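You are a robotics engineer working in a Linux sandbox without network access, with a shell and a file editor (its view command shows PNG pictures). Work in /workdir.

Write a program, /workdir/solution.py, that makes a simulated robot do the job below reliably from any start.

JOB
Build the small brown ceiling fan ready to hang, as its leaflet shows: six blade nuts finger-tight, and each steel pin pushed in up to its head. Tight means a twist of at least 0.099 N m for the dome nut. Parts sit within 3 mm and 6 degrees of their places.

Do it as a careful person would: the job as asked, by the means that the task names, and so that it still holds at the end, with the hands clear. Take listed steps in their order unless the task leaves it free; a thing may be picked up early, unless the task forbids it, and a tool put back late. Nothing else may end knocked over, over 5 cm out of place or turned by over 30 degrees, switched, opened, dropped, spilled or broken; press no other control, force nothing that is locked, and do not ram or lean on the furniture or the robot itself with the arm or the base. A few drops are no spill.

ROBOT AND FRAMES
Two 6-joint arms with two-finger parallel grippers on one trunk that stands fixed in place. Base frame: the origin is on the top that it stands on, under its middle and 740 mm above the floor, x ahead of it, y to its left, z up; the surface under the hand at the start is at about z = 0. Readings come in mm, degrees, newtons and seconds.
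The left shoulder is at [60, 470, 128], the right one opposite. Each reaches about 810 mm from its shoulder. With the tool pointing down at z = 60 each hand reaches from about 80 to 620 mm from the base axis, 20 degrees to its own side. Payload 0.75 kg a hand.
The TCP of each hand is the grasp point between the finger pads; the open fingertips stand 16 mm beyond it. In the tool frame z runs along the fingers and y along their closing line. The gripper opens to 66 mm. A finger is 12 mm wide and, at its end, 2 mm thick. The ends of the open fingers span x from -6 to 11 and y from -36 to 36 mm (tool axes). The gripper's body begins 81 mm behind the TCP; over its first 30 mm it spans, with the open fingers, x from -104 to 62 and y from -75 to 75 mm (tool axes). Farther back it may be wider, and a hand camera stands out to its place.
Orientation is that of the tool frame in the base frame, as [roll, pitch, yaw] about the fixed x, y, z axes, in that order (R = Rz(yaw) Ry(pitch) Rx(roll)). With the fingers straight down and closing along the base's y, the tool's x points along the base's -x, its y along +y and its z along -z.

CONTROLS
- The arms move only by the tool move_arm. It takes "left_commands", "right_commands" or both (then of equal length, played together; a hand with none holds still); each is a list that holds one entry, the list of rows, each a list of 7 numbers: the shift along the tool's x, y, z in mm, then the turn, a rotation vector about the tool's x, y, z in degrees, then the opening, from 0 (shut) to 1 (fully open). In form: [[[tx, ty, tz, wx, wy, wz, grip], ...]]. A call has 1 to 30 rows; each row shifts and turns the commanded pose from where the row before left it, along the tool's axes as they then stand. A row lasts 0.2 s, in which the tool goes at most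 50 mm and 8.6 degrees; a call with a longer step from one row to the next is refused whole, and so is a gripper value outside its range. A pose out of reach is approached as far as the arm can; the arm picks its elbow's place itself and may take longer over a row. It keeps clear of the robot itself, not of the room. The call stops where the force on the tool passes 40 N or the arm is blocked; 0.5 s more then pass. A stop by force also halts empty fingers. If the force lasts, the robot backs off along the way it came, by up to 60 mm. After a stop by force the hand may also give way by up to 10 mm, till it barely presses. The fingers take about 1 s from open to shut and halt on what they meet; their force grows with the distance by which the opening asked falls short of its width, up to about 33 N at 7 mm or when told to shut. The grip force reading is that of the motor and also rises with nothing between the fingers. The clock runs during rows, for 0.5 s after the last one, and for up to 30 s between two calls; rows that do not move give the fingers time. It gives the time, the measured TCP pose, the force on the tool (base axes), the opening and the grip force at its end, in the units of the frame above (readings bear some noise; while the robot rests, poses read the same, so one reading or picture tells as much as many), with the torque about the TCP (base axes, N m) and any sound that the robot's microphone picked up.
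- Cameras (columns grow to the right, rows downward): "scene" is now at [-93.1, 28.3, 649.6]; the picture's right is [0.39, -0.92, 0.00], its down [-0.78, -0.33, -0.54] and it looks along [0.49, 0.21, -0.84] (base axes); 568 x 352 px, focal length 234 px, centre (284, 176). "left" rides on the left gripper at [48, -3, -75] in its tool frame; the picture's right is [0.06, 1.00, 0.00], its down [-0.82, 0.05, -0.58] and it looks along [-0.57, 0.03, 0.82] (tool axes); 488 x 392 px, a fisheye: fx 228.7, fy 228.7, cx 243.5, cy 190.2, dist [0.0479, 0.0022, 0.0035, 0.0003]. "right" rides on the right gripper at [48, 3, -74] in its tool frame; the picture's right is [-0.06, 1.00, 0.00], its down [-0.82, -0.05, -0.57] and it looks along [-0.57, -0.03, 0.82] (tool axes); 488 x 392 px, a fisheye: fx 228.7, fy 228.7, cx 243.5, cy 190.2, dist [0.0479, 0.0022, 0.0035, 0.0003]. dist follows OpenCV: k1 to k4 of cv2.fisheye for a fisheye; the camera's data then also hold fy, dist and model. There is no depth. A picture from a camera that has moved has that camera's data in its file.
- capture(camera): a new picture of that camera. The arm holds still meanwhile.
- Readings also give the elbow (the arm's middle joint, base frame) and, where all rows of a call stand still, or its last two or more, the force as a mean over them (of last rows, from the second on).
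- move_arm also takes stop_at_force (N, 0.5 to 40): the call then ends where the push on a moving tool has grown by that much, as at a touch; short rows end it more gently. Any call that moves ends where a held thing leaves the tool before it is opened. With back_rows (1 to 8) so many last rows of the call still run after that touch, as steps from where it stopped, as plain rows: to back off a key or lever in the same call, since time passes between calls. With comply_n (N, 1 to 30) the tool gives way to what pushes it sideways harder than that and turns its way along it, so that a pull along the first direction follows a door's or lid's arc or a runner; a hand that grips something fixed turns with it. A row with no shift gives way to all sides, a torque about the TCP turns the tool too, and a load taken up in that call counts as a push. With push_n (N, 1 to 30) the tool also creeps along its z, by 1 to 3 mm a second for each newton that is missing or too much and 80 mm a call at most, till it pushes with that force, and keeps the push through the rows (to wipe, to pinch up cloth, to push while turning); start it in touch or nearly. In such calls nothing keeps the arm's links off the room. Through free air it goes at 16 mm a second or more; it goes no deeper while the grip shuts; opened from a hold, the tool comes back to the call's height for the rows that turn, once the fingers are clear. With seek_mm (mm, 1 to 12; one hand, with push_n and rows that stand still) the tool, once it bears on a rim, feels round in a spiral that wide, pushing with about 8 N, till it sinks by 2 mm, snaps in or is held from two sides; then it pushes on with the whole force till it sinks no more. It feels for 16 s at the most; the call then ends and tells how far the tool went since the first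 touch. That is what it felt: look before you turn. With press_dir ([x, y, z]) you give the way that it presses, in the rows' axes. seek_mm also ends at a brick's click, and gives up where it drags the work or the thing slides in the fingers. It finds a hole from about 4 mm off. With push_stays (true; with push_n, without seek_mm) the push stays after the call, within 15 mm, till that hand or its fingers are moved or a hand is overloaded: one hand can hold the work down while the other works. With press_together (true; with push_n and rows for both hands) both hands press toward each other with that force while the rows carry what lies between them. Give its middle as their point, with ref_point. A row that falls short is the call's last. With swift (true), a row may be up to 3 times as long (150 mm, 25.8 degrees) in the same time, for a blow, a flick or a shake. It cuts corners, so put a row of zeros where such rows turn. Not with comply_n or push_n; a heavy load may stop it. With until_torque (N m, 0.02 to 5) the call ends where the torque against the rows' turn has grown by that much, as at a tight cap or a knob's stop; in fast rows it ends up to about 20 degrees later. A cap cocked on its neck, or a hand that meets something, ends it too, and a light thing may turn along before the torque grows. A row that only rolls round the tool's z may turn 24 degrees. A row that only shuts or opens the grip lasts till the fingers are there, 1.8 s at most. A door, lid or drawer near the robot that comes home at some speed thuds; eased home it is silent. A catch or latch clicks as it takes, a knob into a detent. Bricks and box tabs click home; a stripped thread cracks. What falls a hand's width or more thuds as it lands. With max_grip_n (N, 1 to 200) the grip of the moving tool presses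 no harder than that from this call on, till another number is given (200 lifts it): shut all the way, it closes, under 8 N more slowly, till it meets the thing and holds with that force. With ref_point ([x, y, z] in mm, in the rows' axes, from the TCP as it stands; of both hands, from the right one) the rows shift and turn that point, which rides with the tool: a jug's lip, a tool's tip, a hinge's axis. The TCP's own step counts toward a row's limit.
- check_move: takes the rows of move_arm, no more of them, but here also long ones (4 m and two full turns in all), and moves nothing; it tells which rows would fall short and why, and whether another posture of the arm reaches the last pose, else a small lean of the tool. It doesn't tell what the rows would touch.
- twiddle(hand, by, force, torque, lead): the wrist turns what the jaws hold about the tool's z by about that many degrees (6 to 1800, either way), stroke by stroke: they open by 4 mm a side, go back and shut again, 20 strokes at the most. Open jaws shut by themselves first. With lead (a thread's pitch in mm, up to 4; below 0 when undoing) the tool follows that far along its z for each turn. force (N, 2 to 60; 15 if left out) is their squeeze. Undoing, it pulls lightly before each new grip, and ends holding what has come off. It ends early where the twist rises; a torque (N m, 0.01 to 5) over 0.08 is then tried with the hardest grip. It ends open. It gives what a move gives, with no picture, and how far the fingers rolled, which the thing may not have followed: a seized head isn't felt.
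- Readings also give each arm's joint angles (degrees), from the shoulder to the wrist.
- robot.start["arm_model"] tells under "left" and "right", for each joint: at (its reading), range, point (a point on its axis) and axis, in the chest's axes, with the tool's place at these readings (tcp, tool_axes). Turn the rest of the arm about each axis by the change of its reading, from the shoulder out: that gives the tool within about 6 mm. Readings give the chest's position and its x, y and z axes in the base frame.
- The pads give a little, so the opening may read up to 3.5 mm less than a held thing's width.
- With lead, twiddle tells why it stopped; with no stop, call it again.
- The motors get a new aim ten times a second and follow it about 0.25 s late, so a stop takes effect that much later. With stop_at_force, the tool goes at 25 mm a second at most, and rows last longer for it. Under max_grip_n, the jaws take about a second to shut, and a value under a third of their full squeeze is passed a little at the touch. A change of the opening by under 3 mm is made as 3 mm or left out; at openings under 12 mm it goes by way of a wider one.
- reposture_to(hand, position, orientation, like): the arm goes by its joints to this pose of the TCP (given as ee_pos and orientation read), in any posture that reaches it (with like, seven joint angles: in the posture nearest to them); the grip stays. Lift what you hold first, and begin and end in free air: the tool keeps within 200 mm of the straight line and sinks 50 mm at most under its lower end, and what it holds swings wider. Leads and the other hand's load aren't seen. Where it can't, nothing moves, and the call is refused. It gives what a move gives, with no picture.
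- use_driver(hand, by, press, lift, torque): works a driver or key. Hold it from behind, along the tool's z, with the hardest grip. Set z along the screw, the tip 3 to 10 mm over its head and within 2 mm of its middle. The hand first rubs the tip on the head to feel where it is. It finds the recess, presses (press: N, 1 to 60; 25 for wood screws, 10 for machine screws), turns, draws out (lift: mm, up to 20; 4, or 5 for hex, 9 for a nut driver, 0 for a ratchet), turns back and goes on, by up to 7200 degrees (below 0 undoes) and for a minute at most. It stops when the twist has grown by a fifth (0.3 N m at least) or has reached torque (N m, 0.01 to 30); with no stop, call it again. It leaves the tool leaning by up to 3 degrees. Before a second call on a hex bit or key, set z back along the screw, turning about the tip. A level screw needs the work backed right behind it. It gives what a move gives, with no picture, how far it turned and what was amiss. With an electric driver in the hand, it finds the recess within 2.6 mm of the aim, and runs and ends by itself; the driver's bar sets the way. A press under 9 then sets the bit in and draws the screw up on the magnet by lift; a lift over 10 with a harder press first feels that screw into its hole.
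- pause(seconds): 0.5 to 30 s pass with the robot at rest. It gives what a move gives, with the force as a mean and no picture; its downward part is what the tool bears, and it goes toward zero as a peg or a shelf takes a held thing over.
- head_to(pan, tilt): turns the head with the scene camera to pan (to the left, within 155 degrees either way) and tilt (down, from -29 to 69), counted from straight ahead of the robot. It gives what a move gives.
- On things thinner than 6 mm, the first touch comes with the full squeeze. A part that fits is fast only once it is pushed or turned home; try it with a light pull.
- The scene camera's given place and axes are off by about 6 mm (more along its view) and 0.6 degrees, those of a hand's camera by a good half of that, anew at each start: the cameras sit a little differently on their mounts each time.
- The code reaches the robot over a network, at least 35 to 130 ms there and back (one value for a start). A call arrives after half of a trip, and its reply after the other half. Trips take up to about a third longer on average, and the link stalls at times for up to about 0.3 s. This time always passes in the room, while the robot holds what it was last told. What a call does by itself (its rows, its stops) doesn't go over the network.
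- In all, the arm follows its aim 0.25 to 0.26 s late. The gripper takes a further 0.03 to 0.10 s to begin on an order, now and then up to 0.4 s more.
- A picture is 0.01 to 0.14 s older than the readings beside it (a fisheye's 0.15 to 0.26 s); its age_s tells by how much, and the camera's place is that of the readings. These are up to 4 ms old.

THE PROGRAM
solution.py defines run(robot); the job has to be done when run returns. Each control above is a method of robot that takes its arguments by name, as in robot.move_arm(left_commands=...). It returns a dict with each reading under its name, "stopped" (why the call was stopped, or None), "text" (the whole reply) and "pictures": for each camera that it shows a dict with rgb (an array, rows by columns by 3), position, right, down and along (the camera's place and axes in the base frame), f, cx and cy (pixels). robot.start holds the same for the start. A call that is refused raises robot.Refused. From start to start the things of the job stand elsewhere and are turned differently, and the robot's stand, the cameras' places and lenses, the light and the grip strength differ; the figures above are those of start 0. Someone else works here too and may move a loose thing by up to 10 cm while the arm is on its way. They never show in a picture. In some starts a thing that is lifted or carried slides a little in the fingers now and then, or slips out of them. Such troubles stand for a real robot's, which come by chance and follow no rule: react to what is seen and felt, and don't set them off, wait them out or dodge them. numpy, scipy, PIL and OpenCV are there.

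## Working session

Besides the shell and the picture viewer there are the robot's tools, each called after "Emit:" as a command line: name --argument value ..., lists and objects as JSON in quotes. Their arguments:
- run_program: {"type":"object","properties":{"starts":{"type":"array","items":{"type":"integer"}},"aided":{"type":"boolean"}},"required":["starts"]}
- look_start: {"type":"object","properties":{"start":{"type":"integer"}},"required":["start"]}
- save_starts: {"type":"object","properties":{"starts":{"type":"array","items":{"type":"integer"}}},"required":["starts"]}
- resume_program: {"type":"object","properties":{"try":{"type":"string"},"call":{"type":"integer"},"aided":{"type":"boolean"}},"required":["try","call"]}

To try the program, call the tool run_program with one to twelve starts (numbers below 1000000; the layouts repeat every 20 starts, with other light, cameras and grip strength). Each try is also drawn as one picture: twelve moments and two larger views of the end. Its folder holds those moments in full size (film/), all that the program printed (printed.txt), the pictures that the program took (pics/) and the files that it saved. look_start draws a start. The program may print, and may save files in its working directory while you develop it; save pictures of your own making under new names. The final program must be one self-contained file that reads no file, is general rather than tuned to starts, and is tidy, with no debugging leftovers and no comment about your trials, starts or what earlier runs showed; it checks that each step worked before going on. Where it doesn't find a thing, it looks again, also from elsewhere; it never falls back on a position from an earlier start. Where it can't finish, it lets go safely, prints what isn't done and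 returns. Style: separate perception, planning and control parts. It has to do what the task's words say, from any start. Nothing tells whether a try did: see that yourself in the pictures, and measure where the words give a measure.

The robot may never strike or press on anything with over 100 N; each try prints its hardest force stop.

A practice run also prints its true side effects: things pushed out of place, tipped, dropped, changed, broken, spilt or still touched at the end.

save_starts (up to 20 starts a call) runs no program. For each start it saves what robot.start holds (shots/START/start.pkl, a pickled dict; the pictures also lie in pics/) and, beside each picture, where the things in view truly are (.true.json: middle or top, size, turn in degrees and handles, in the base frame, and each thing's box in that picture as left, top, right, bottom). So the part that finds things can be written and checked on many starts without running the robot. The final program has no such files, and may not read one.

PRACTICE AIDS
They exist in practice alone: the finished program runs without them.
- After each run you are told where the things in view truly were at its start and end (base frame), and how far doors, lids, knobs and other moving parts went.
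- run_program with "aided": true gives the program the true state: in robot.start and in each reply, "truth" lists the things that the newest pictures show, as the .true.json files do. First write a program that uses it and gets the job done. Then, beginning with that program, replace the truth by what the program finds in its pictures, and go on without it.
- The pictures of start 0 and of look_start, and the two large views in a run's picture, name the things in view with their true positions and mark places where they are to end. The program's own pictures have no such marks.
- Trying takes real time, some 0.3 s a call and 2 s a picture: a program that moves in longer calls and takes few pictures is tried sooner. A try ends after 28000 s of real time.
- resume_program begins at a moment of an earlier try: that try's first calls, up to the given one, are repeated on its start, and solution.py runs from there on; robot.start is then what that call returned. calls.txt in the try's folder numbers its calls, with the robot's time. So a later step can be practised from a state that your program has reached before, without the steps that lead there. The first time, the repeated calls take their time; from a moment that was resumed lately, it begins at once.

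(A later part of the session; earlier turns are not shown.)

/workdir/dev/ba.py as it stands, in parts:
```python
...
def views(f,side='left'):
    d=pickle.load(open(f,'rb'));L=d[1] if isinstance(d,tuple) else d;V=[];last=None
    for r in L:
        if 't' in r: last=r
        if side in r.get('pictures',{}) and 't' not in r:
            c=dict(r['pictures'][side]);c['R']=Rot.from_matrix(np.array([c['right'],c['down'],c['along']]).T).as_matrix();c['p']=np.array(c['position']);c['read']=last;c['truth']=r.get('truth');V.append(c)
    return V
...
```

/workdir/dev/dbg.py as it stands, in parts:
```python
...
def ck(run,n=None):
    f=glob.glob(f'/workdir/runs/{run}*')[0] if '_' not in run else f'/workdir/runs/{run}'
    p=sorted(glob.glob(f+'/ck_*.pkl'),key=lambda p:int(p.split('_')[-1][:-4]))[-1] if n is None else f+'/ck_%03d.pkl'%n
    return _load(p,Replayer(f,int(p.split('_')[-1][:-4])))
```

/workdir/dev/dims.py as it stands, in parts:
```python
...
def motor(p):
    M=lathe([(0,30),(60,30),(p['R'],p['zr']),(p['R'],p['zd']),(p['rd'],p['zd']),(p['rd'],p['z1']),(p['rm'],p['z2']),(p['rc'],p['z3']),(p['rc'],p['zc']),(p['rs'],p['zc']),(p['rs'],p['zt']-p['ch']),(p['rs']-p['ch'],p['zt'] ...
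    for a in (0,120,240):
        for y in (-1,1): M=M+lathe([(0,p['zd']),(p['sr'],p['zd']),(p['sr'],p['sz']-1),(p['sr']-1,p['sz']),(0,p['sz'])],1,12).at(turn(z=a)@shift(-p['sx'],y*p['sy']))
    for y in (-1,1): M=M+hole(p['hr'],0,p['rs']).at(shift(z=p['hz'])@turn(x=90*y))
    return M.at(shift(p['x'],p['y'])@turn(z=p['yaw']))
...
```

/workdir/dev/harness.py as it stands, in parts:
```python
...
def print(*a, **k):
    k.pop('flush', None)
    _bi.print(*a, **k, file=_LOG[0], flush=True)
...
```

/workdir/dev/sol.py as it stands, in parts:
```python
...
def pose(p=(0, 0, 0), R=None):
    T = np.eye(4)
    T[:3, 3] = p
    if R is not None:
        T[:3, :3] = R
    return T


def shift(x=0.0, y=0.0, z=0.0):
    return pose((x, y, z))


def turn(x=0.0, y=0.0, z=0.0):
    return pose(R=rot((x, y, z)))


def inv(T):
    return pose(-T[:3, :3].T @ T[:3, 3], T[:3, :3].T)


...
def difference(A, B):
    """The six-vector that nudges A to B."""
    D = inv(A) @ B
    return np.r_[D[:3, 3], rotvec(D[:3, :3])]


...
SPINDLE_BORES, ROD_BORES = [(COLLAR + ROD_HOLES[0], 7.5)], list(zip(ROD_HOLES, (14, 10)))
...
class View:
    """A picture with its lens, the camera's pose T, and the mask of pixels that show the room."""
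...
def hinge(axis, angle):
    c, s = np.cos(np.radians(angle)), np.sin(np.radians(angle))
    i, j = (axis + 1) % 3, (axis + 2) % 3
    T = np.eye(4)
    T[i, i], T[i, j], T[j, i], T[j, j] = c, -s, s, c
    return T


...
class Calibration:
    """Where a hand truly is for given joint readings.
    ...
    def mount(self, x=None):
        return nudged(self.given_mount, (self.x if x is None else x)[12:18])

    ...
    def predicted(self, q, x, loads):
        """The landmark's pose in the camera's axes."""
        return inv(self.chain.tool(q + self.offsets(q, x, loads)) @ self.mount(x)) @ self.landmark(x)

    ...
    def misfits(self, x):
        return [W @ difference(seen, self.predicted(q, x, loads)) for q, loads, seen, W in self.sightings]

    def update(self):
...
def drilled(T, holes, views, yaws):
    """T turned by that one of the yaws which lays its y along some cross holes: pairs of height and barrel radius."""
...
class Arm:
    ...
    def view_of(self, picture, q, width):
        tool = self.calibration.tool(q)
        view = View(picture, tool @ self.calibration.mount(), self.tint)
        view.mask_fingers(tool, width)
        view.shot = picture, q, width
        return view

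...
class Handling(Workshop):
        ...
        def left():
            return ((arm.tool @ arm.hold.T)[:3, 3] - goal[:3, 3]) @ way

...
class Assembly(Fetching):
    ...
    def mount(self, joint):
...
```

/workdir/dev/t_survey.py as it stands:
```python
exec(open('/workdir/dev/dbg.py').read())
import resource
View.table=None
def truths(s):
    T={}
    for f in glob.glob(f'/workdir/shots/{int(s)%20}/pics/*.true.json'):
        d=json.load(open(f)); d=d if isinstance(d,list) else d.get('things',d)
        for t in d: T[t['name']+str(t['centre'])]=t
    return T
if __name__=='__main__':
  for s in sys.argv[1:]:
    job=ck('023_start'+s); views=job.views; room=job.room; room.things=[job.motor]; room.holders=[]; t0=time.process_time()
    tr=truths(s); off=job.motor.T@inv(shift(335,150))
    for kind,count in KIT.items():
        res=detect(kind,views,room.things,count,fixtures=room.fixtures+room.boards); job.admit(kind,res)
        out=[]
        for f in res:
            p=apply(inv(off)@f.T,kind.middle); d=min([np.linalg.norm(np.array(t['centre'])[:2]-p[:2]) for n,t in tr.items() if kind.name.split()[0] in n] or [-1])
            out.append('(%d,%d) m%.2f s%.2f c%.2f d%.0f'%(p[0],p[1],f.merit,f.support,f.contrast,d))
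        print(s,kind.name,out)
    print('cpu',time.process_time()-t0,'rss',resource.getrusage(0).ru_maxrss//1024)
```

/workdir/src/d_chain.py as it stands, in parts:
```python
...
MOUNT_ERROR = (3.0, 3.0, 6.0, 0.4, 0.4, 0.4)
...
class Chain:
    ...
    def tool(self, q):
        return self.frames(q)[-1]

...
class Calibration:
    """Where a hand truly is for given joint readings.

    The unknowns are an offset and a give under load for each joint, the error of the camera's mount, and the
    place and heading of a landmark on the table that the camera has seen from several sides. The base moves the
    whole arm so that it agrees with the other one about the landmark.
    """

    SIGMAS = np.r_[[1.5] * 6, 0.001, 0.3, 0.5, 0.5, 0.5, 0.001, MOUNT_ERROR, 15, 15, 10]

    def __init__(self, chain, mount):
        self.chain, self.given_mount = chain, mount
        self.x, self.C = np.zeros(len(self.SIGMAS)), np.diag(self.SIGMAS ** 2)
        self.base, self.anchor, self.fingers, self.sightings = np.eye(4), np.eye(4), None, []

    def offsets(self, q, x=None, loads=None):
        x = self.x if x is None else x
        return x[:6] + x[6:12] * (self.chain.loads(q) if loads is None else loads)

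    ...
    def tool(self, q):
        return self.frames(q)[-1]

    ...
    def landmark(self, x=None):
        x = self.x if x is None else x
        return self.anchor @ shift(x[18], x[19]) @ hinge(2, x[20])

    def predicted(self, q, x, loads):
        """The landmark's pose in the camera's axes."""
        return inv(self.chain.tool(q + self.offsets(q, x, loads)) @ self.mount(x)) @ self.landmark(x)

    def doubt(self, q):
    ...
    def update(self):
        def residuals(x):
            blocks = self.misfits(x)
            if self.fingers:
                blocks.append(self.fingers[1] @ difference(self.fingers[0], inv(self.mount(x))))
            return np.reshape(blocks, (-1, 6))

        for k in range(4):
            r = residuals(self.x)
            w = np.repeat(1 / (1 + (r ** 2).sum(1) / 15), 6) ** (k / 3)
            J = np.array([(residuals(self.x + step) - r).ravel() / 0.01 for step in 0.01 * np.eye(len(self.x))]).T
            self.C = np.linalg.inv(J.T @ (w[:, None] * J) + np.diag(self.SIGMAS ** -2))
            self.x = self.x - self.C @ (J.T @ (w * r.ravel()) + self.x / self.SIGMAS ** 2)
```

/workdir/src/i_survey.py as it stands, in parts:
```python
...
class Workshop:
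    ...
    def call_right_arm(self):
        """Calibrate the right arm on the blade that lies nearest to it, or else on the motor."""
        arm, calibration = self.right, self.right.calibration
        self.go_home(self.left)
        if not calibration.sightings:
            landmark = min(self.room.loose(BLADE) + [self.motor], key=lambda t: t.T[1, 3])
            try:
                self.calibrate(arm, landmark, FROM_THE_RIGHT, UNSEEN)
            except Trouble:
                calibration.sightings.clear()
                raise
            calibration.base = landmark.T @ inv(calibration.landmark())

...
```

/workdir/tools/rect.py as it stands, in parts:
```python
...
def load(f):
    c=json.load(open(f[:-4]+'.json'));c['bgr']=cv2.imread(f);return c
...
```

View /workdir/view/a.png

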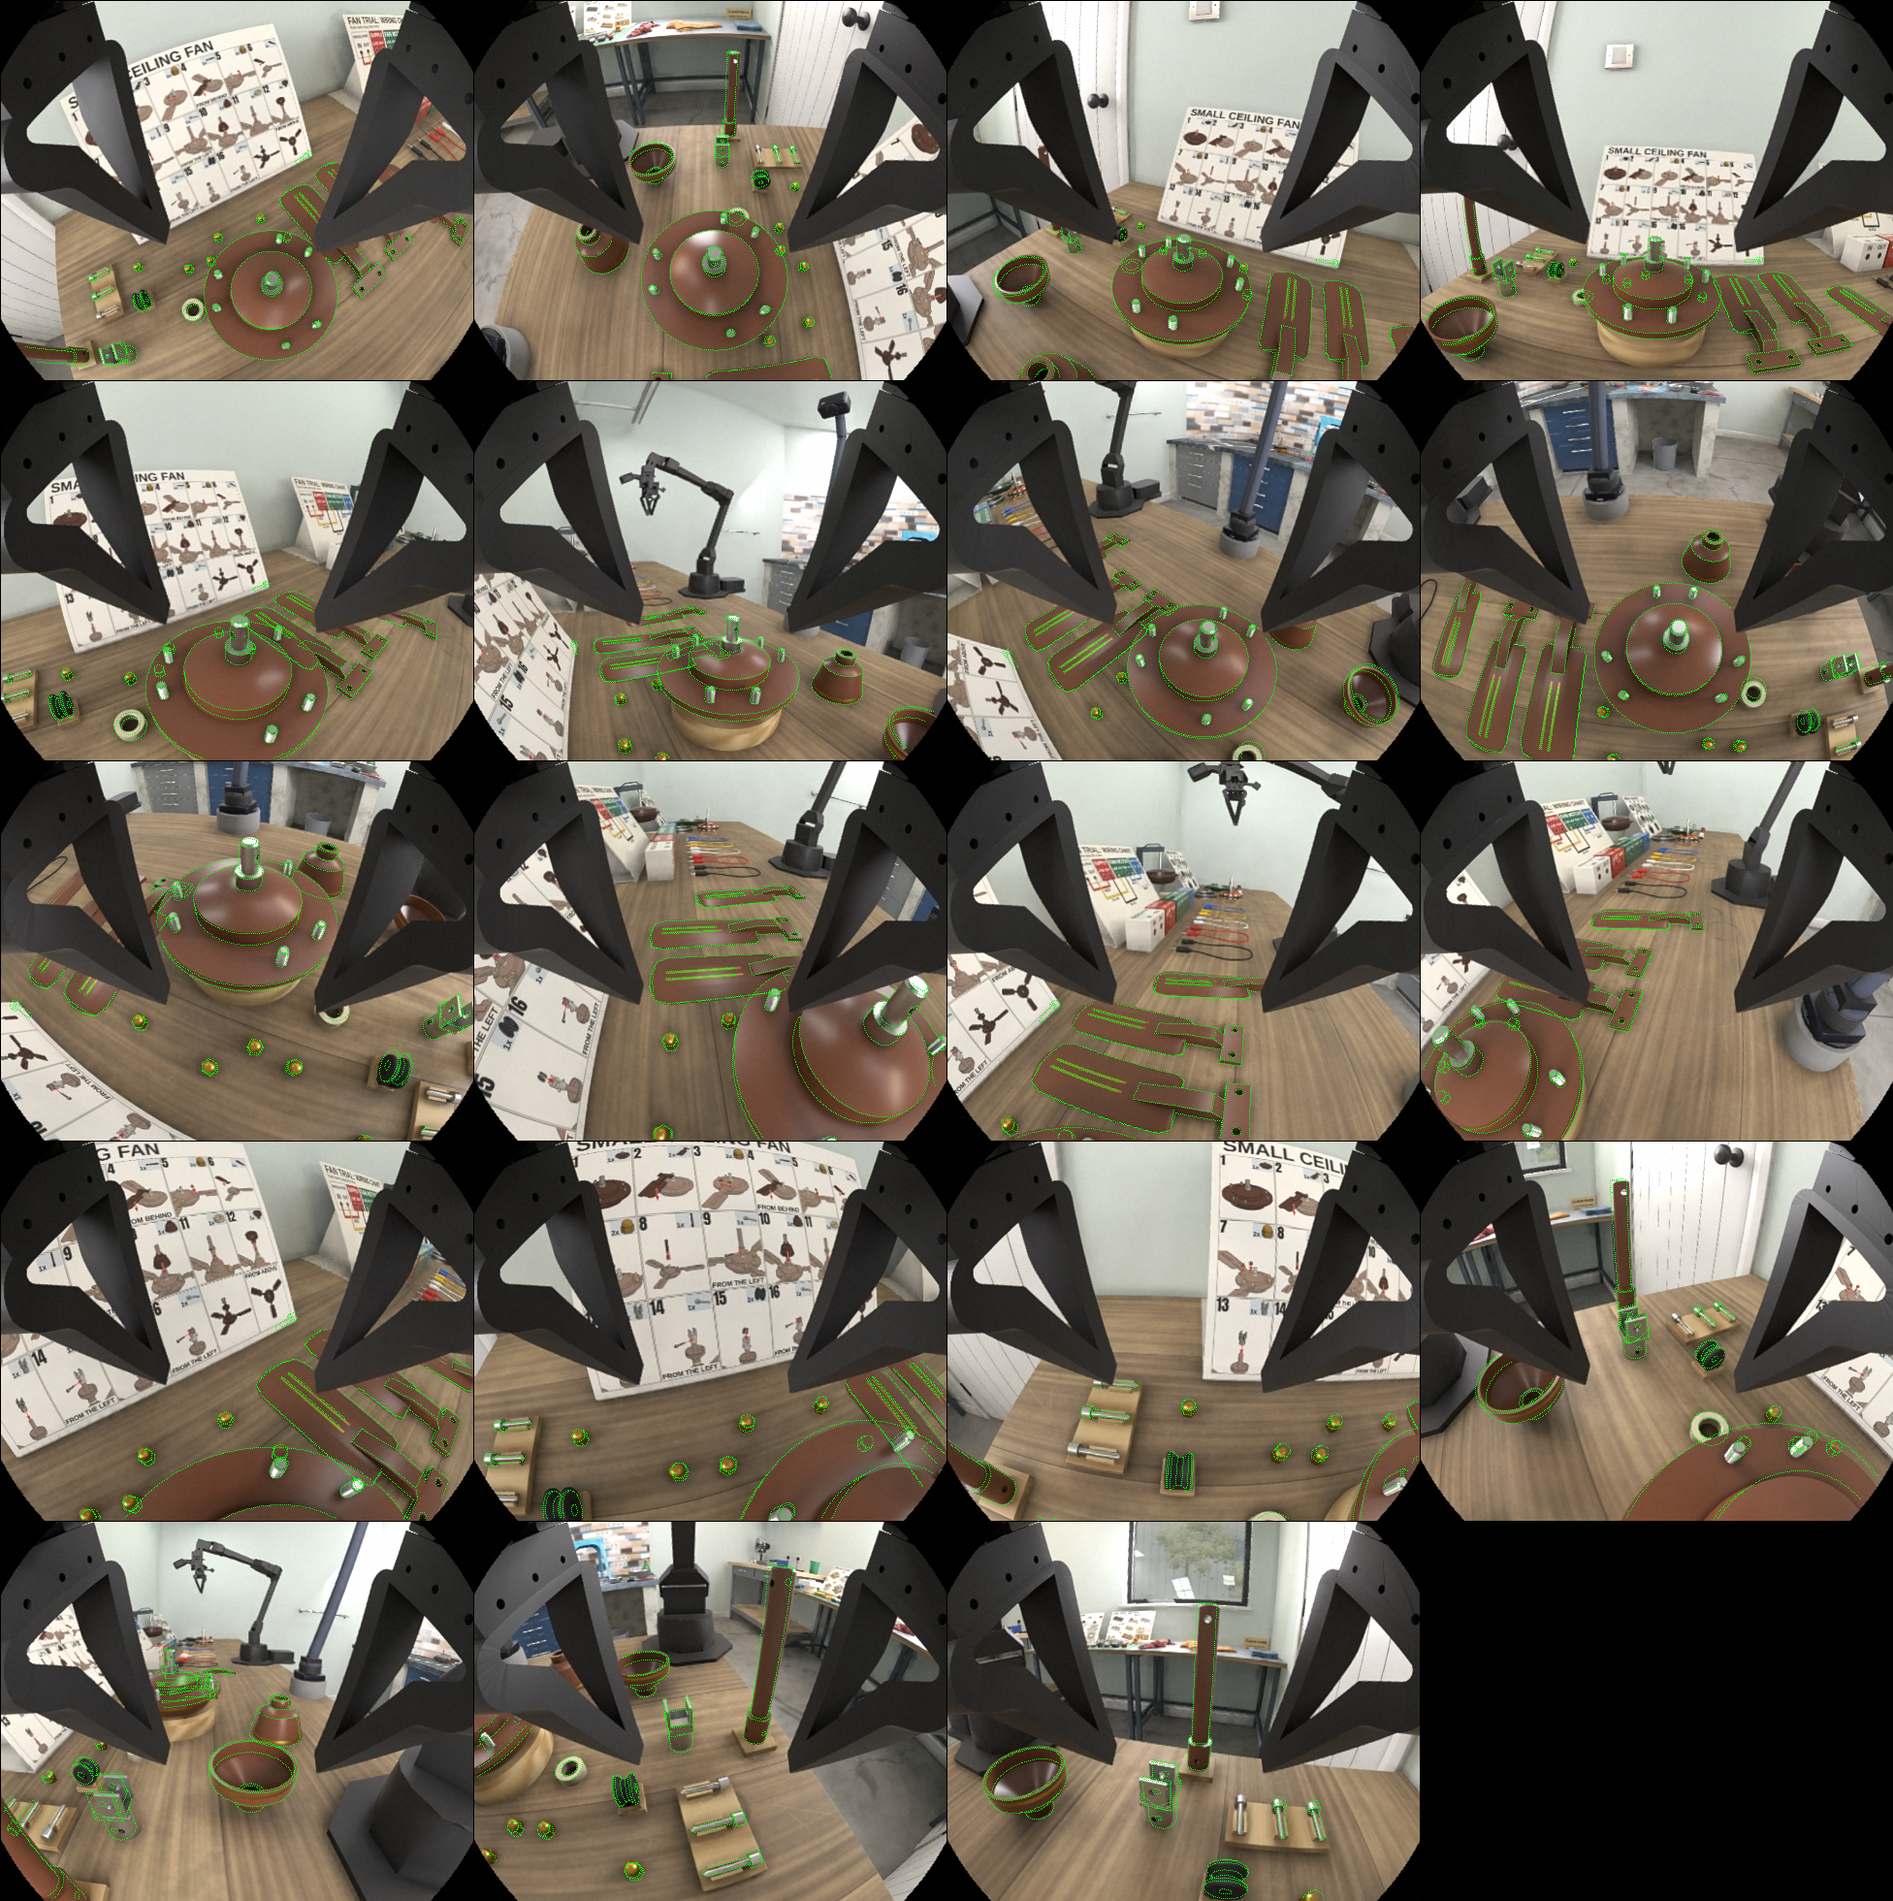

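```bash
cd /workdir && cat > /tmp/a.py <<'P'
exec(open('/workdir/dev/dbg.py').read())
View.table=None
def truths(s):
    T={}
    for f in glob.glob(f'/workdir/shots/{int(s)%20}/pics/*.true.json'):
        for t in json.load(open(f))['things']: T[t['name']+str(t['centre'])]=t
    return T
print([ (k,t['yaw']) for k,t in truths(4).items()])
job=ck('023_start4'); c=job.left.calibration
for sig in (1.5,3,5):
    Calibration.SIGMAS[[3,4,5]]=sig
    c.update(); c.update()
    print(sig,c.x,[round(float(np.linalg.norm(m)),1) for m in c.misfits(c.x)], c.fingers[1]@difference(c.fingers[0],inv(c.mount())))
    for q,l,seen,W in c.sightings: print('   ',q,difference(seen,c.predicted(q,c.x,l)))
P
python /tmp/a.py
```

```text
[('short fan blade[370.0, -5.0, 8.0]', 0.0), ('short fan blade[380.0, -105.0, 8.0]', -2.0), ('short fan blade[297.0, -243.0, 8.0]', 7.0), ('down rod[385.0, 490.0, 105.0]', -90.0), ('steel pin[440.0, 410.0, 15.0]', -177.0), ('bell canopy[152.0, 213.0, 33.0]', -69.0), ('trim ring[380.0, 264.0, 6.0]', -88.0), ('cup canopy[229.0, 367.0, 27.0]', -123.0), ('shackle[360.0, 401.0, 31.0]', -91.0), ('steel pin[480.0, 410.0, 15.0]', -3.0), ('rubber reel[430.0, 335.0, 23.0]', 0.0), ('steel pin[520.0, 410.0, 15.0]', -177.0), ('dome nut[500.0, 329.0, 8.0]', -73.0), ('dome nut[450.0, 242.0, 8.0]', -91.0), ('dome nut[443.0, 201.0, 8.0]', -92.0), ('dome nut[408.0, 66.0, 8.0]', -77.0)]
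1.5 [-0.08  0.46  0.88  5.53  1.03 -6.28  0.   -0.02 -0.11 -0.   -0.33 -0.    1.74  2.78  3.45 -0.4   0.35  0.04 -9.92 12.27  0.83] [2.4, 1.9, 1.7, 2.4, 1.7, 3.1, 1.3, 2.4] [ 0.33 -0.11  0.41 -0.2   0.95  0.64]
    [-48.51   9.86  64.24   0.21 105.96  -8.51] [ 0.29 -0.12  0.13  0.29 -0.22  0.11]
    [ -50.36   17.28   60.41   -5.48  101.56 -129.91] [ 1.15  0.27 -0.02  0.16 -0.27 -0.02]
    [-79.8    8.07  81.8   23.81  94.06 -95.26] [ 0.22  0.51 -0.2   0.06 -0.22  0.11]
    [-95.39  -6.26 111.32  39.86  81.51 -99.12] [ 0.53  1.12 -0.47  0.04 -0.17  0.03]
    [-53.11 -20.72 120.78   2.78  49.26 -10.57] [ 0.28  0.01  0.28  0.12 -0.17 -0.07]
    [ -6.34  18.83  79.92 -47.22  98.51 119.84] [ 1.52 -0.43  0.94 -0.03 -0.12 -0.01]
    [-32.58  19.18  60.97 -19.86 102.1  110.87] [ 0.21  0.52 -0.2   0.22 -0.13  0.01]
    [-46.12  17.44  64.11  -5.48  97.03 139.98] [ 0.27  1.07 -0.13  0.24 -0.23  0.1 ]
3 [-0.09  0.49  0.92  5.54  1.04 -6.49  0.   -0.03 -0.12 -0.01 -0.33 -0.    1.75  2.78  3.45 -0.4   0.29  0.16 -9.88 12.27  0.9 ] [2.3, 1.9, 1.6, 2.4, 1.8, 3.2, 1.3, 2.4] [ 0.3   0.05  0.41 -0.12  0.94  0.21]
    [-48.51   9.86  64.24   0.21 105.96  -8.51] [ 0.21 -0.21  0.15  0.26 -0.2   0.1 ]
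    [ -50.36   17.28   60.41   -5.48  101.56 -129.91] [ 1.19  0.25 -0.03  0.15 -0.28 -0.03]
    [-79.8    8.07  81.8   23.81  94.06 -95.26] [ 0.21  0.51 -0.25  0.07 -0.2   0.11]
    [-95.39  -6.26 111.32  39.86  81.51 -99.12] [ 0.52  1.18 -0.52  0.08 -0.16  0.04]
    [-53.11 -20.72 120.78   2.78  49.26 -10.57] [ 0.3   0.02  0.31  0.12 -0.18 -0.07]
    [ -6.34  18.83  79.92 -47.22  98.51 119.84] [ 1.6  -0.48  0.98 -0.06 -0.16  0.  ]
    [-32.58  19.18  60.97 -19.86 102.1  110.87] [ 0.2   0.49 -0.19  0.21 -0.13  0.01]
    [-46.12  17.44  64.11  -5.48  97.03 139.98] [ 0.25  1.08 -0.13  0.25 -0.22  0.09]
5 [-0.09  0.49  0.93  5.55  1.04 -6.54  0.   -0.03 -0.12 -0.01 -0.33 -0.    1.76  2.78  3.44 -0.4   0.27  0.18 -9.88 12.28  0.92] [2.3, 1.9, 1.6, 2.4, 1.8, 3.2, 1.2, 2.4] [ 0.29  0.09  0.41 -0.1   0.94  0.12]
    [-48.51   9.86  64.24   0.21 105.96  -8.51] [ 0.19 -0.23  0.15  0.25 -0.19  0.1 ]
    [ -50.36   17.28   60.41   -5.48  101.56 -129.91] [ 1.2   0.24 -0.03  0.15 -0.28 -0.03]
    [-79.8    8.07  81.8   23.81  94.06 -95.26] [ 0.2   0.51 -0.25  0.08 -0.2   0.11]
    [-95.39  -6.26 111.32  39.86  81.51 -99.12] [ 0.51  1.19 -0.53  0.08 -0.15  0.04]
    [-53.11 -20.72 120.78   2.78  49.26 -10.57] [ 0.31  0.02  0.31  0.12 -0.18 -0.07]
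    [ -6.34  18.83  79.92 -47.22  98.51 119.84] [ 1.62 -0.5   0.99 -0.07 -0.17  0.01]
    [-32.58  19.18  60.97 -19.86 102.1  110.87] [ 0.19  0.48 -0.18  0.21 -0.12  0.01]
    [-46.12  17.44  64.11  -5.48  97.03 139.98] [ 0.24  1.09 -0.13  0.25 -0.22  0.09]
```

```bash
cd /workdir && cat > /tmp/a.py <<'P'
exec(open('/workdir/dev/dbg.py').read())
View.table=None
S0=Calibration.SIGMAS.copy()
def lm(self,x=None):
    x = self.x if x is None else x
    return self.anchor @ shift(x[18], x[19],x[21]) @ hinge(2, x[20]) @ turn(x[22],x[23])
for s in '0 1 2 4 5 6 9 11 12'.split():
    job=ck('023_start'+s); c=job.left.calibration; x0=c.x.copy()
    Calibration.landmark=lm
    for extra in ((.001,.001,.001),(5,.001,.001),(.001,1,1),(5,1,1)):
        Calibration.SIGMAS=np.r_[S0,extra]; Calibration.SIGMAS[3:6]=3; c.x=np.r_[x0,0,0,0]
        c.update(); c.update()
        print(s,'chi %.1f'%sum(m@m for m in c.misfits(c.x)),c.x[:12],c.x[12:18],c.x[21:],np.sqrt(np.diag(c.C))[21:])
P
python /tmp/a.py
```

```text
0 chi 17.6 [-0.17  0.29  0.15  0.81 -1.83 -1.85  0.   -0.01 -0.06 -0.28 -0.29 -0.  ] [ 4.57  1.12  2.23 -0.16  0.49  0.02] [ 0. -0.  0.] [0. 0. 0.]
0 chi 17.2 [-0.17  0.25  0.18  0.81 -1.79 -1.84  0.   -0.01 -0.07 -0.29 -0.29 -0.  ] [ 4.58  1.2   2.12 -0.16  0.48  0.02] [ 0.45 -0.    0.  ] [1.03 0.   0.  ]
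0 chi 7.4 [-0.12  0.22 -0.07  0.72 -1.7  -1.94  0.    0.01 -0.02 -0.2  -0.19  0.  ] [ 4.52  1.35  2.1  -0.14  0.45 -0.01] [-0.   -0.04  0.31] [0.   0.12 0.11]
0 chi 6.0 [-0.12  0.35 -0.13  0.71 -1.75 -1.93  0.    0.02  0.02  0.02 -0.12 -0.  ] [ 4.5   1.34  2.38 -0.1   0.45 -0.01] [-2.49  0.18  0.5 ] [1.94 0.21 0.18]
1 chi 9.2 [ 0.15 -0.51 -0.04 -3.26 -1.68  1.15  0.    0.02  0.05 -0.12 -0.04 -0.  ] [ 1.43 -2.74 -0.67 -0.25  0.05  0.08] [ 0.  0. -0.] [0. 0. 0.]
1 chi 9.1 [ 0.15 -0.53 -0.03 -3.26 -1.65  1.15  0.    0.02  0.04 -0.13 -0.04  0.  ] [ 1.43 -2.69 -0.73 -0.25  0.05  0.08] [ 0.25  0.   -0.  ] [0.99 0.   0.  ]
1 chi 4.8 [ 0.12 -0.52  0.2  -3.19 -1.65  1.24  0.    0.02  0.01 -0.07 -0.06  0.  ] [ 1.5  -2.56 -0.81 -0.22  0.06  0.09] [-0.    0.17 -0.08] [0.   0.11 0.11]
1 chi 4.5 [ 0.12 -0.46  0.17 -3.19 -1.67  1.24  0.    0.02  0.03  0.03 -0.03  0.  ] [ 1.49 -2.56 -0.68 -0.21  0.06  0.09] [-1.15  0.27  0.01] [1.93 0.21 0.18]
2 chi 20.4 [-0.16 -0.46 -0.2  -0.93 -0.74 -2.2   0.    0.02  0.05  0.15  0.19 -0.  ] [ 2.18 -0.04  7.    0.03  0.48  0.18] [-0.  0. -0.] [0. 0. 0.]
2 chi 20.4 [-0.16 -0.45 -0.21 -0.93 -0.75 -2.2   0.    0.02  0.05  0.15  0.19 -0.  ] [ 2.17 -0.06  7.04  0.03  0.49  0.18] [-0.12  0.   -0.  ] [1.05 0.   0.  ]
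2 chi 7.8 [-0.21 -0.43 -0.07 -0.84 -0.82 -2.06  0.    0.01  0.03  0.12  0.09 -0.  ] [ 2.31 -0.07  7.07  0.04  0.52  0.2 ] [ 0.    0.11 -0.28] [0.   0.12 0.11]
2 chi 8.0 [-0.21 -0.51  0.   -0.84 -0.78 -2.06  0.    0.   -0.   -0.04  0.04  0.  ] [ 2.31 -0.09  6.86  0.01  0.52  0.2 ] [ 1.62 -0.03 -0.39] [1.93 0.2  0.18]
4 chi 37.8 [-0.09  0.49  0.92  5.54  1.04 -6.49  0.   -0.03 -0.12 -0.01 -0.33 -0.  ] [ 1.75  2.78  3.45 -0.4   0.29  0.16] [ 0. -0.  0.] [0. 0. 0.]
4 chi 37.8 [-0.09  0.48  0.92  5.54  1.04 -6.49  0.   -0.03 -0.12 -0.01 -0.33 -0.  ] [ 1.75  2.78  3.44 -0.4   0.29  0.16] [ 0.02 -0.    0.  ] [1.07 0.   0.  ]
4 chi 9.4 [ 0.01  0.39  0.41  5.34  1.14 -6.64  0.   -0.   -0.04 -0.05 -0.24 -0.  ] [ 1.57  2.81  3.52 -0.38  0.24  0.12] [-0.   -0.25  0.39] [0.   0.12 0.11]
4 chi 9.1 [ 0.01  0.45  0.39  5.33  1.11 -6.64  0.    0.   -0.03  0.04 -0.21 -0.  ] [ 1.56  2.8   3.64 -0.36  0.24  0.12] [-1.05 -0.15  0.46] [1.89 0.21 0.18]
5 chi 7.4 [-0.37 -0.    0.11  2.62  0.89  1.87  0.    0.01 -0.02  0.13 -0.04 -0.  ] [ 1.26 -2.67  0.05 -0.31 -0.01 -0.17] [-0. -0.  0.] [0. 0. 0.]
5 chi 7.4 [-0.37  0.04  0.07  2.62  0.84  1.87  0.    0.   -0.01  0.14 -0.05 -0.  ] [ 1.25 -2.77  0.18 -0.31 -0.01 -0.17] [-0.52 -0.    0.  ] [1.01 0.   0.  ]
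5 chi 4.9 [-0.35  0.01 -0.06  2.57  0.85  1.81  0.    0.01  0.01  0.07 -0.04 -0.  ] [ 1.19 -2.84  0.17 -0.33 -0.02 -0.18] [-0.   -0.15  0.05] [0.   0.12 0.11]
5 chi 4.9 [-0.35  0.01 -0.06  2.57  0.85  1.81  0.    0.01  0.01  0.08 -0.04 -0.  ] [ 1.19 -2.84  0.18 -0.33 -0.02 -0.18] [-0.05 -0.14  0.06] [1.95 0.21 0.18]
6 chi 7.3 [-1.09  0.56  0.02  0.09 -3.36 -2.82  0.   -0.02 -0.13 -0.26 -0.2  -0.  ] [-1.67  0.81  5.52 -0.03  0.22 -0.16] [ 0. -0.  0.] [0. 0. 0.]
6 chi 7.2 [-1.09  0.51  0.05  0.09 -3.31 -2.81  0.   -0.02 -0.14 -0.27 -0.19 -0.  ] [-1.67  0.89  5.41 -0.03  0.22 -0.16] [ 0.46 -0.    0.  ] [1.01 0.   0.  ]
6 chi 5.9 [-1.07  0.49 -0.01  0.05 -3.29 -2.84  0.   -0.01 -0.13 -0.2  -0.15  0.  ] [-1.72  0.94  5.43 -0.02  0.21 -0.17] [-0.    0.02  0.13] [0.   0.12 0.11]
6 chi 5.7 [-1.07  0.52 -0.03  0.05 -3.3  -2.84  0.   -0.01 -0.12 -0.15 -0.13 -0.  ] [-1.72  0.94  5.5  -0.01  0.21 -0.17] [-0.62  0.07  0.18] [1.91 0.21 0.18]
9 chi 8.6 [ 0.76 -0.43 -0.22 -0.42  0.14 -2.01  0.    0.03  0.06 -0.05  0.06 -0.  ] [ 3.78 -0.37 11.92  0.01  0.29  0.08] [ 0.  0. -0.] [0. 0. 0.]
9 chi 8.6 [ 0.76 -0.45 -0.21 -0.42  0.17 -2.01  0.    0.03  0.05 -0.06  0.06 -0.  ] [ 3.79 -0.31 11.84  0.01  0.29  0.08] [ 0.29  0.   -0.  ] [0.96 0.   0.  ]
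9 chi 6.4 [ 0.74 -0.42 -0.02 -0.37  0.11 -1.95  0.    0.03  0.02 -0.05  0.03 -0.  ] [ 3.85 -0.38 11.91  0.    0.3   0.09] [ 0.    0.07 -0.11] [0.   0.11 0.11]
9 chi 6.3 [ 0.74 -0.5   0.01 -0.37  0.14 -1.95  0.    0.02  0.   -0.21 -0.02 -0.  ] [ 3.86 -0.39 11.71 -0.02  0.3   0.09] [ 1.59 -0.07 -0.23] [1.84 0.2  0.17]
11 chi 4.6 [ 0.33 -0.16  0.24 -1.11 -1.56  1.98  0.    0.   -0.04 -0.11  0.07  0.  ] [ 0.63  1.42 -1.41 -0.09  0.58  0.2 ] [-0.  0. -0.] [0. 0. 0.]
11 chi 4.5 [ 0.33 -0.12  0.19 -1.11 -1.62  1.97  0.    0.   -0.02 -0.09  0.06  0.  ] [ 0.62  1.3  -1.25 -0.09  0.58  0.2 ] [-0.6  0.  -0. ] [1. 0. 0.]
11 chi 4.1 [ 0.32 -0.16  0.21 -1.1  -1.59  2.01  0.   -0.   -0.03 -0.13  0.03  0.  ] [ 0.66  1.35 -1.35 -0.09  0.59  0.2 ] [-0.   -0.   -0.07] [0.   0.11 0.11]
11 chi 3.8 [ 0.32 -0.1   0.16 -1.1  -1.62  2.01  0.    0.   -0.01 -0.03  0.06  0.  ] [ 0.65  1.33 -1.22 -0.08  0.59  0.2 ] [-1.07  0.09  0.01] [1.9  0.2  0.17]
12 chi 13.9 [ 0.63 -0.02  0.15 -1.21  0.7   2.81  0.    0.01 -0.04 -0.28 -0.16  0.  ] [ 0.46  1.19 -4.8  -0.35  0.37  0.21] [-0. -0.  0.] [0. 0. 0.]
12 chi 14.0 [ 0.63  0.01  0.11 -1.21  0.66  2.81  0.    0.01 -0.02 -0.27 -0.16  0.  ] [ 0.46  1.1  -4.7  -0.36  0.37  0.2 ] [-0.4 -0.   0. ] [1.01 0.   0.  ]
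12 chi 10.5 [ 0.66 -0.02  0.17 -1.25  0.72  2.73  0.    0.01 -0.04 -0.26 -0.11  0.  ] [ 0.38  1.24 -4.85 -0.35  0.36  0.2 ] [-0.   -0.06  0.13] [0.   0.12 0.11]
12 chi 9.0 [ 0.66  0.1   0.06 -1.25  0.66  2.74  0.    0.02  0.   -0.05 -0.04  0.  ] [ 0.36  1.2  -4.55 -0.33  0.37  0.2 ] [-2.32  0.14  0.3 ] [1.93 0.2  0.18]
```

```bash
cd /workdir && python - <<'P'
s=open('src/d_chain.py').read()
s=s.replace('''    The unknowns are an offset and a give under load for each joint, the error of the camera's mount, and the
    place and heading of a landmark on the table that the camera has seen from several sides. The base moves the
    whole arm so that it agrees with the other one about the landmark.
''','''    The unknowns are an offset and a give under load for each joint, the error of the camera's mount, the place and
    heading of a landmark on the table that the camera has seen from several sides, and the tilt of the arm's foot.
    The base moves the whole arm, by that tilt and so that it agrees with the other arm about the landmark.
''')
s=s.replace("SIGMAS = np.r_[[1.5] * 6, 0.001, 0.3, 0.5, 0.5, 0.5, 0.001, MOUNT_ERROR, 15, 15, 10]","SIGMAS = np.r_[1, 1, 1, 3, 3, 3, 0.001, 0.1, 0.2, 0.3, 0.3, 0.001, MOUNT_ERROR, 15, 15, 10, 0.4, 0.4]")
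s=s.replace('''    def predicted(self, q, x, loads):
        """The landmark's pose in the camera's axes."""
        return inv(self.chain.tool(q + self.offsets(q, x, loads)) @ self.mount(x)) @ self.landmark(x)
''','''    def foot(self, x):
        under = self.chain.shoulder * (1, 1, 0)
        return pose(under) @ hinge(0, x[21]) @ hinge(1, x[22]) @ pose(-under)

    def predicted(self, q, x, loads):
        """The landmark's pose in the camera's axes."""
        return inv(self.foot(x) @ self.chain.tool(q + self.offsets(q, x, loads)) @ self.mount(x)) @ self.landmark(x)
''')
s=s.replace('''            self.x = self.x - self.C @ (J.T @ (w * r.ravel()) + self.x / self.SIGMAS ** 2)
''','''            self.x = self.x - self.C @ (J.T @ (w * r.ravel()) + self.x / self.SIGMAS ** 2)
        self.base = self.foot(self.x)
''')
open('src/d_chain.py','w').write(s)
s=open('src/i_survey.py').read()
s=s.replace("calibration.base = landmark.T @ inv(calibration.landmark())","calibration.base = landmark.T @ inv(calibration.landmark()) @ calibration.base")
open('src/i_survey.py','w').write(s)
s=open('dev/t_survey.py').read()
s=s.replace("job=ck('023_start'+s); views=job.views;","job=upgraded(s); views=job.views;")
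s=s.replace("if __name__","""def upgraded(s):
    job=ck('023_start'+s); c=job.left.calibration; c.x=np.r_[c.x,0,0]; c.update(); c.update()
    print(s,'chi %.1f'%sum(m@m for m in c.misfits(c.x)),c.x)
    job.views=[job.left.view_of(*v.shot) for v in job.views]
    job.motor.T=drilled(c.landmark(), SPINDLE_BORES, job.views[:8], (0, 120, 240)); return job
if __name__""")
s=s.replace("out.append('(%d,%d) m%.2f s%.2f c%.2f d%.0f'%(p[0],p[1],f.merit,f.support,f.contrast,d))","out.append('m%.2f s%.2f d%.0f'%(f.merit,f.support,d))")
open('dev/t_survey.py','w').write(s)
P
export OPENBLAS_NUM_THREADS=1; (python dev/t_survey.py 0 1 2 4 > /tmp/o1 &  python dev/t_survey.py 5 6 9 11 12 > /tmp/o2; wait); cat /tmp/o1 /tmp/o2 | tr -d "'"
```

```text
0 chi 6.8 [-0.07  0.39 -0.07  0.72 -1.82 -1.94  0.    0.01  0.   -0.02 -0.1  -0.    4.5   1.11  2.57 -0.13  0.45 -0.01  4.7  -1.74 -1.33 -0.1  -0.41]
0 blade [m1.62 s0.83 d1, m1.56 s0.79 d1, m1.32 s0.58 d2]
0 rod [m1.64 s0.91 d1]
0 bell canopy [m1.40 s0.79 d1]
0 cup canopy [m1.22 s0.74 d1]
0 trim ring [m1.34 s0.96 d1]
0 reel [m1.53 s0.78 d0]
0 shackle [m1.05 s0.62 d1]
0 pin [m1.64 s0.87 d1, m1.60 s0.86 d1, m1.54 s0.79 d1]
0 nut [m1.57 s0.81 d152, m1.56 s0.84 d2, m1.54 s0.74 d0, m1.47 s0.71 d0, m1.47 s0.66 d1, m1.44 s0.68 d121]
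cpu 13.297226926 rss 280
1 chi 4.7 [ 0.07 -0.42  0.18 -3.19 -1.7   1.23  0.    0.02  0.02 -0.   -0.03  0.    1.49 -2.66 -0.6  -0.22  0.06  0.09 -1.4  -0.84 -1.42 -0.23  0.03]
1 blade [m1.80 s0.90 d2, m1.71 s0.87 d2, m1.46 s0.65 d1]
1 rod [m1.75 s0.96 d0]
1 bell canopy [m1.43 s0.86 d0]
1 cup canopy [m1.30 s0.82 d0]
1 trim ring [m1.30 s0.90 d0]
1 reel [m1.55 s0.83 d0]
1 shackle [m0.95 s0.72 d0]
1 pin [m1.73 s0.91 d1, m1.72 s0.90 d1, m1.71 s0.91 d0]
1 nut [m1.67 s0.81 d1, m1.65 s0.84 d38, m1.64 s0.78 d45, m1.64 s0.80 d1, m1.59 s0.75 d1, m1.42 s0.67 d1]
cpu 12.840674357 rss 293
2 chi 7.8 [-0.12 -0.51 -0.01 -0.84 -0.74 -2.06  0.    0.01 -0.   -0.01  0.04  0.    2.31  0.05  6.78  0.03  0.52  0.2   9.91 -5.81 -0.89 -0.01  0.34]
2 blade [m1.79 s0.93 d1, m1.73 s0.87 d1, m1.64 s0.81 d2]
2 rod [m1.73 s0.97 d0]
2 bell canopy [m1.47 s0.88 d0]
2 cup canopy [m1.33 s0.89 d1]
2 trim ring [m1.34 s0.95 d0]
2 reel [m1.62 s0.85 d0]
2 shackle [m1.17 s0.74 d0]
2 pin [m1.73 s0.93 d1, m1.71 s0.90 d0, m1.70 s0.91 d1]
2 nut [m1.63 s0.82 d1, m1.62 s0.83 d0, m1.62 s0.82 d0, m1.61 s0.78 d0, m1.59 s0.76 d50, m1.50 s0.77 d125]
cpu 12.983668412000004 rss 293
4 chi 9.5 [  0.01   0.46   0.33   5.34   1.09  -6.63   0.    -0.    -0.02   0.04  -0.17  -0.     1.57   2.71   3.73  -0.38   0.24   0.12 -11.08  11.53   1.1    0.18  -0.42]
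4 blade [m1.77 s0.90 d1, m1.73 s0.87 d0, m1.65 s0.82 d3]
4 rod [m1.68 s0.93 d3]
4 bell canopy [m1.39 s0.85 d1]
4 cup canopy [m1.12 s0.70 d3]
4 trim ring [m1.16 s0.80 d3]
4 reel [m1.73 s0.92 d3]
4 shackle [m0.97 s0.68 d3]
4 pin [m1.67 s0.88 d2, m1.64 s0.86 d3, m1.64 s0.86 d3]
4 nut [m1.84 s0.90 d0, m1.62 s0.77 d2, m1.60 s0.74 d62, m1.58 s0.70 d45, m1.57 s0.69 d0, m1.51 s0.67 d2]
cpu 13.171311953999997 rss 293
5 chi 5.1 [-0.19 -0.02 -0.    2.57  0.9   1.81  0.    0.01 -0.01  0.07 -0.02 -0.    1.2  -2.72  0.04 -0.32 -0.02 -0.18  5.57  2.58  0.    0.12 -0.07]
5 blade [m1.76 s0.89 d2, m1.66 s0.81 d2, m1.39 s0.56 d2]
5 rod [m1.70 s0.95 d1]
5 bell canopy [m1.36 s0.78 d0]
5 cup canopy [m1.13 s0.68 d1]
5 trim ring [m1.24 s0.97 d0]
5 reel [m1.47 s0.75 d0]
5 shackle [m0.99 s0.57 d1]
5 pin [m1.63 s0.86 d2, m1.57 s0.83 d1, m1.50 s0.77 d1]
5 nut [m1.59 s0.77 d47, m1.53 s0.73 d1, m1.53 s0.75 d1, m1.52 s0.73 d0, m1.51 s0.75 d53, m1.49 s0.67 d0]
cpu 12.901596071999998 rss 264
6 chi 5.9 [-0.6   0.54 -0.19  0.05 -3.35 -2.85  0.   -0.01 -0.08 -0.1  -0.11 -0.   -1.72  0.79  5.69 -0.03  0.21 -0.17 13.62 12.09 -0.85 -0.06 -0.16]
6 blade [m1.74 s0.88 d1, m1.73 s0.90 d0, m1.51 s0.68 d1]
6 rod [m1.67 s0.91 d1]
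6 bell canopy [m1.42 s0.91 d0]
6 cup canopy [m1.15 s0.74 d1]
6 trim ring [m1.22 s0.99 d1]
6 reel [m1.68 s0.89 d1]
6 shackle [m1.04 s0.73 d0]
6 pin [m1.65 s0.87 d1, m1.61 s0.85 d1, m1.59 s0.84 d1]
6 nut [m1.77 s0.84 d1, m1.69 s0.78 d1, m1.66 s0.76 d0, m1.65 s0.76 d1, m1.59 s0.68 d67, m1.41 s0.76 d34]
cpu 12.880596391 rss 285
9 chi 6.2 [  0.41  -0.47   0.    -0.37   0.14  -1.95   0.     0.02   0.01  -0.13   0.01  -0.     3.86  -0.39  11.79  -0.02   0.3    0.09  -5.08 -13.32  -0.02   0.03   0.19]
9 blade [m1.81 s0.92 d0, m1.68 s0.84 d2, m1.53 s0.74 d2]
9 rod [m1.66 s0.95 d1]
9 bell canopy [m1.41 s0.83 d1]
9 cup canopy [m1.21 s0.77 d1]
9 trim ring [m1.32 s0.90 d1]
9 reel [m1.40 s0.71 d0]
9 shackle [m0.98 s0.52 d0]
9 pin [m1.73 s0.91 d0, m1.69 s0.88 d1, m1.64 s0.84 d1]
9 nut [m1.62 s0.79 d2, m1.61 s0.76 d1, m1.57 s0.75 d42, m1.52 s0.70 d66, m1.46 s0.63 d1, m1.43 s0.63 d1]
cpu 12.772226574000001 rss 286
11 chi 3.9 [ 0.18 -0.13  0.11 -1.1  -1.57  2.01  0.    0.01 -0.   -0.03  0.05  0.    0.66  1.45 -1.35 -0.08  0.58  0.2  -2.1  -5.52 -0.95 -0.1  -0.02]
11 blade [m1.77 s0.90 d1, m1.62 s0.77 d1, m1.35 s0.61 d2]
11 rod [m1.74 s0.96 d0]
11 bell canopy [m1.38 s0.80 d0]
11 cup canopy [m1.18 s0.72 d1]
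11 trim ring [m1.23 s0.99 d0]
11 reel [m1.64 s0.82 d0]
11 shackle [m1.10 s0.65 d0]
11 pin [m1.64 s0.80 d0, m1.63 s0.81 d1, m1.58 s0.76 d0]
11 nut [m1.62 s0.77 d1, m1.58 s0.75 d76, m1.57 s0.73 d0, m1.57 s0.68 d48, m1.56 s0.67 d1, m1.47 s0.63 d1]
cpu 13.317331644 rss 291
12 chi 9.1 [  0.37   0.08   0.07  -1.25   0.68   2.74   0.     0.02  -0.    -0.06  -0.03   0.     0.37   1.22  -4.59  -0.33   0.37   0.2  -13.55  -1.2   -0.28  -0.12  -0.28]
12 blade [m1.76 s0.89 d1, m1.70 s0.86 d1, m1.48 s0.74 d1]
12 rod [m1.75 s0.96 d0]
12 bell canopy [m1.53 s0.90 d0]
12 cup canopy [m1.30 s0.85 d1]
12 trim ring [m1.36 s0.93 d1]
12 reel [m1.60 s0.87 d0]
12 shackle [m1.08 s0.70 d1]
12 pin [m1.71 s0.93 d1, m1.64 s0.91 d1, m1.64 s0.86 d1]
12 nut [m1.67 s0.81 d45, m1.64 s0.84 d1, m1.63 s0.82 d0, m1.60 s0.81 d1, m1.60 s0.82 d61, m1.56 s0.79 d1]
cpu 11.989024562000004 rss 298
```

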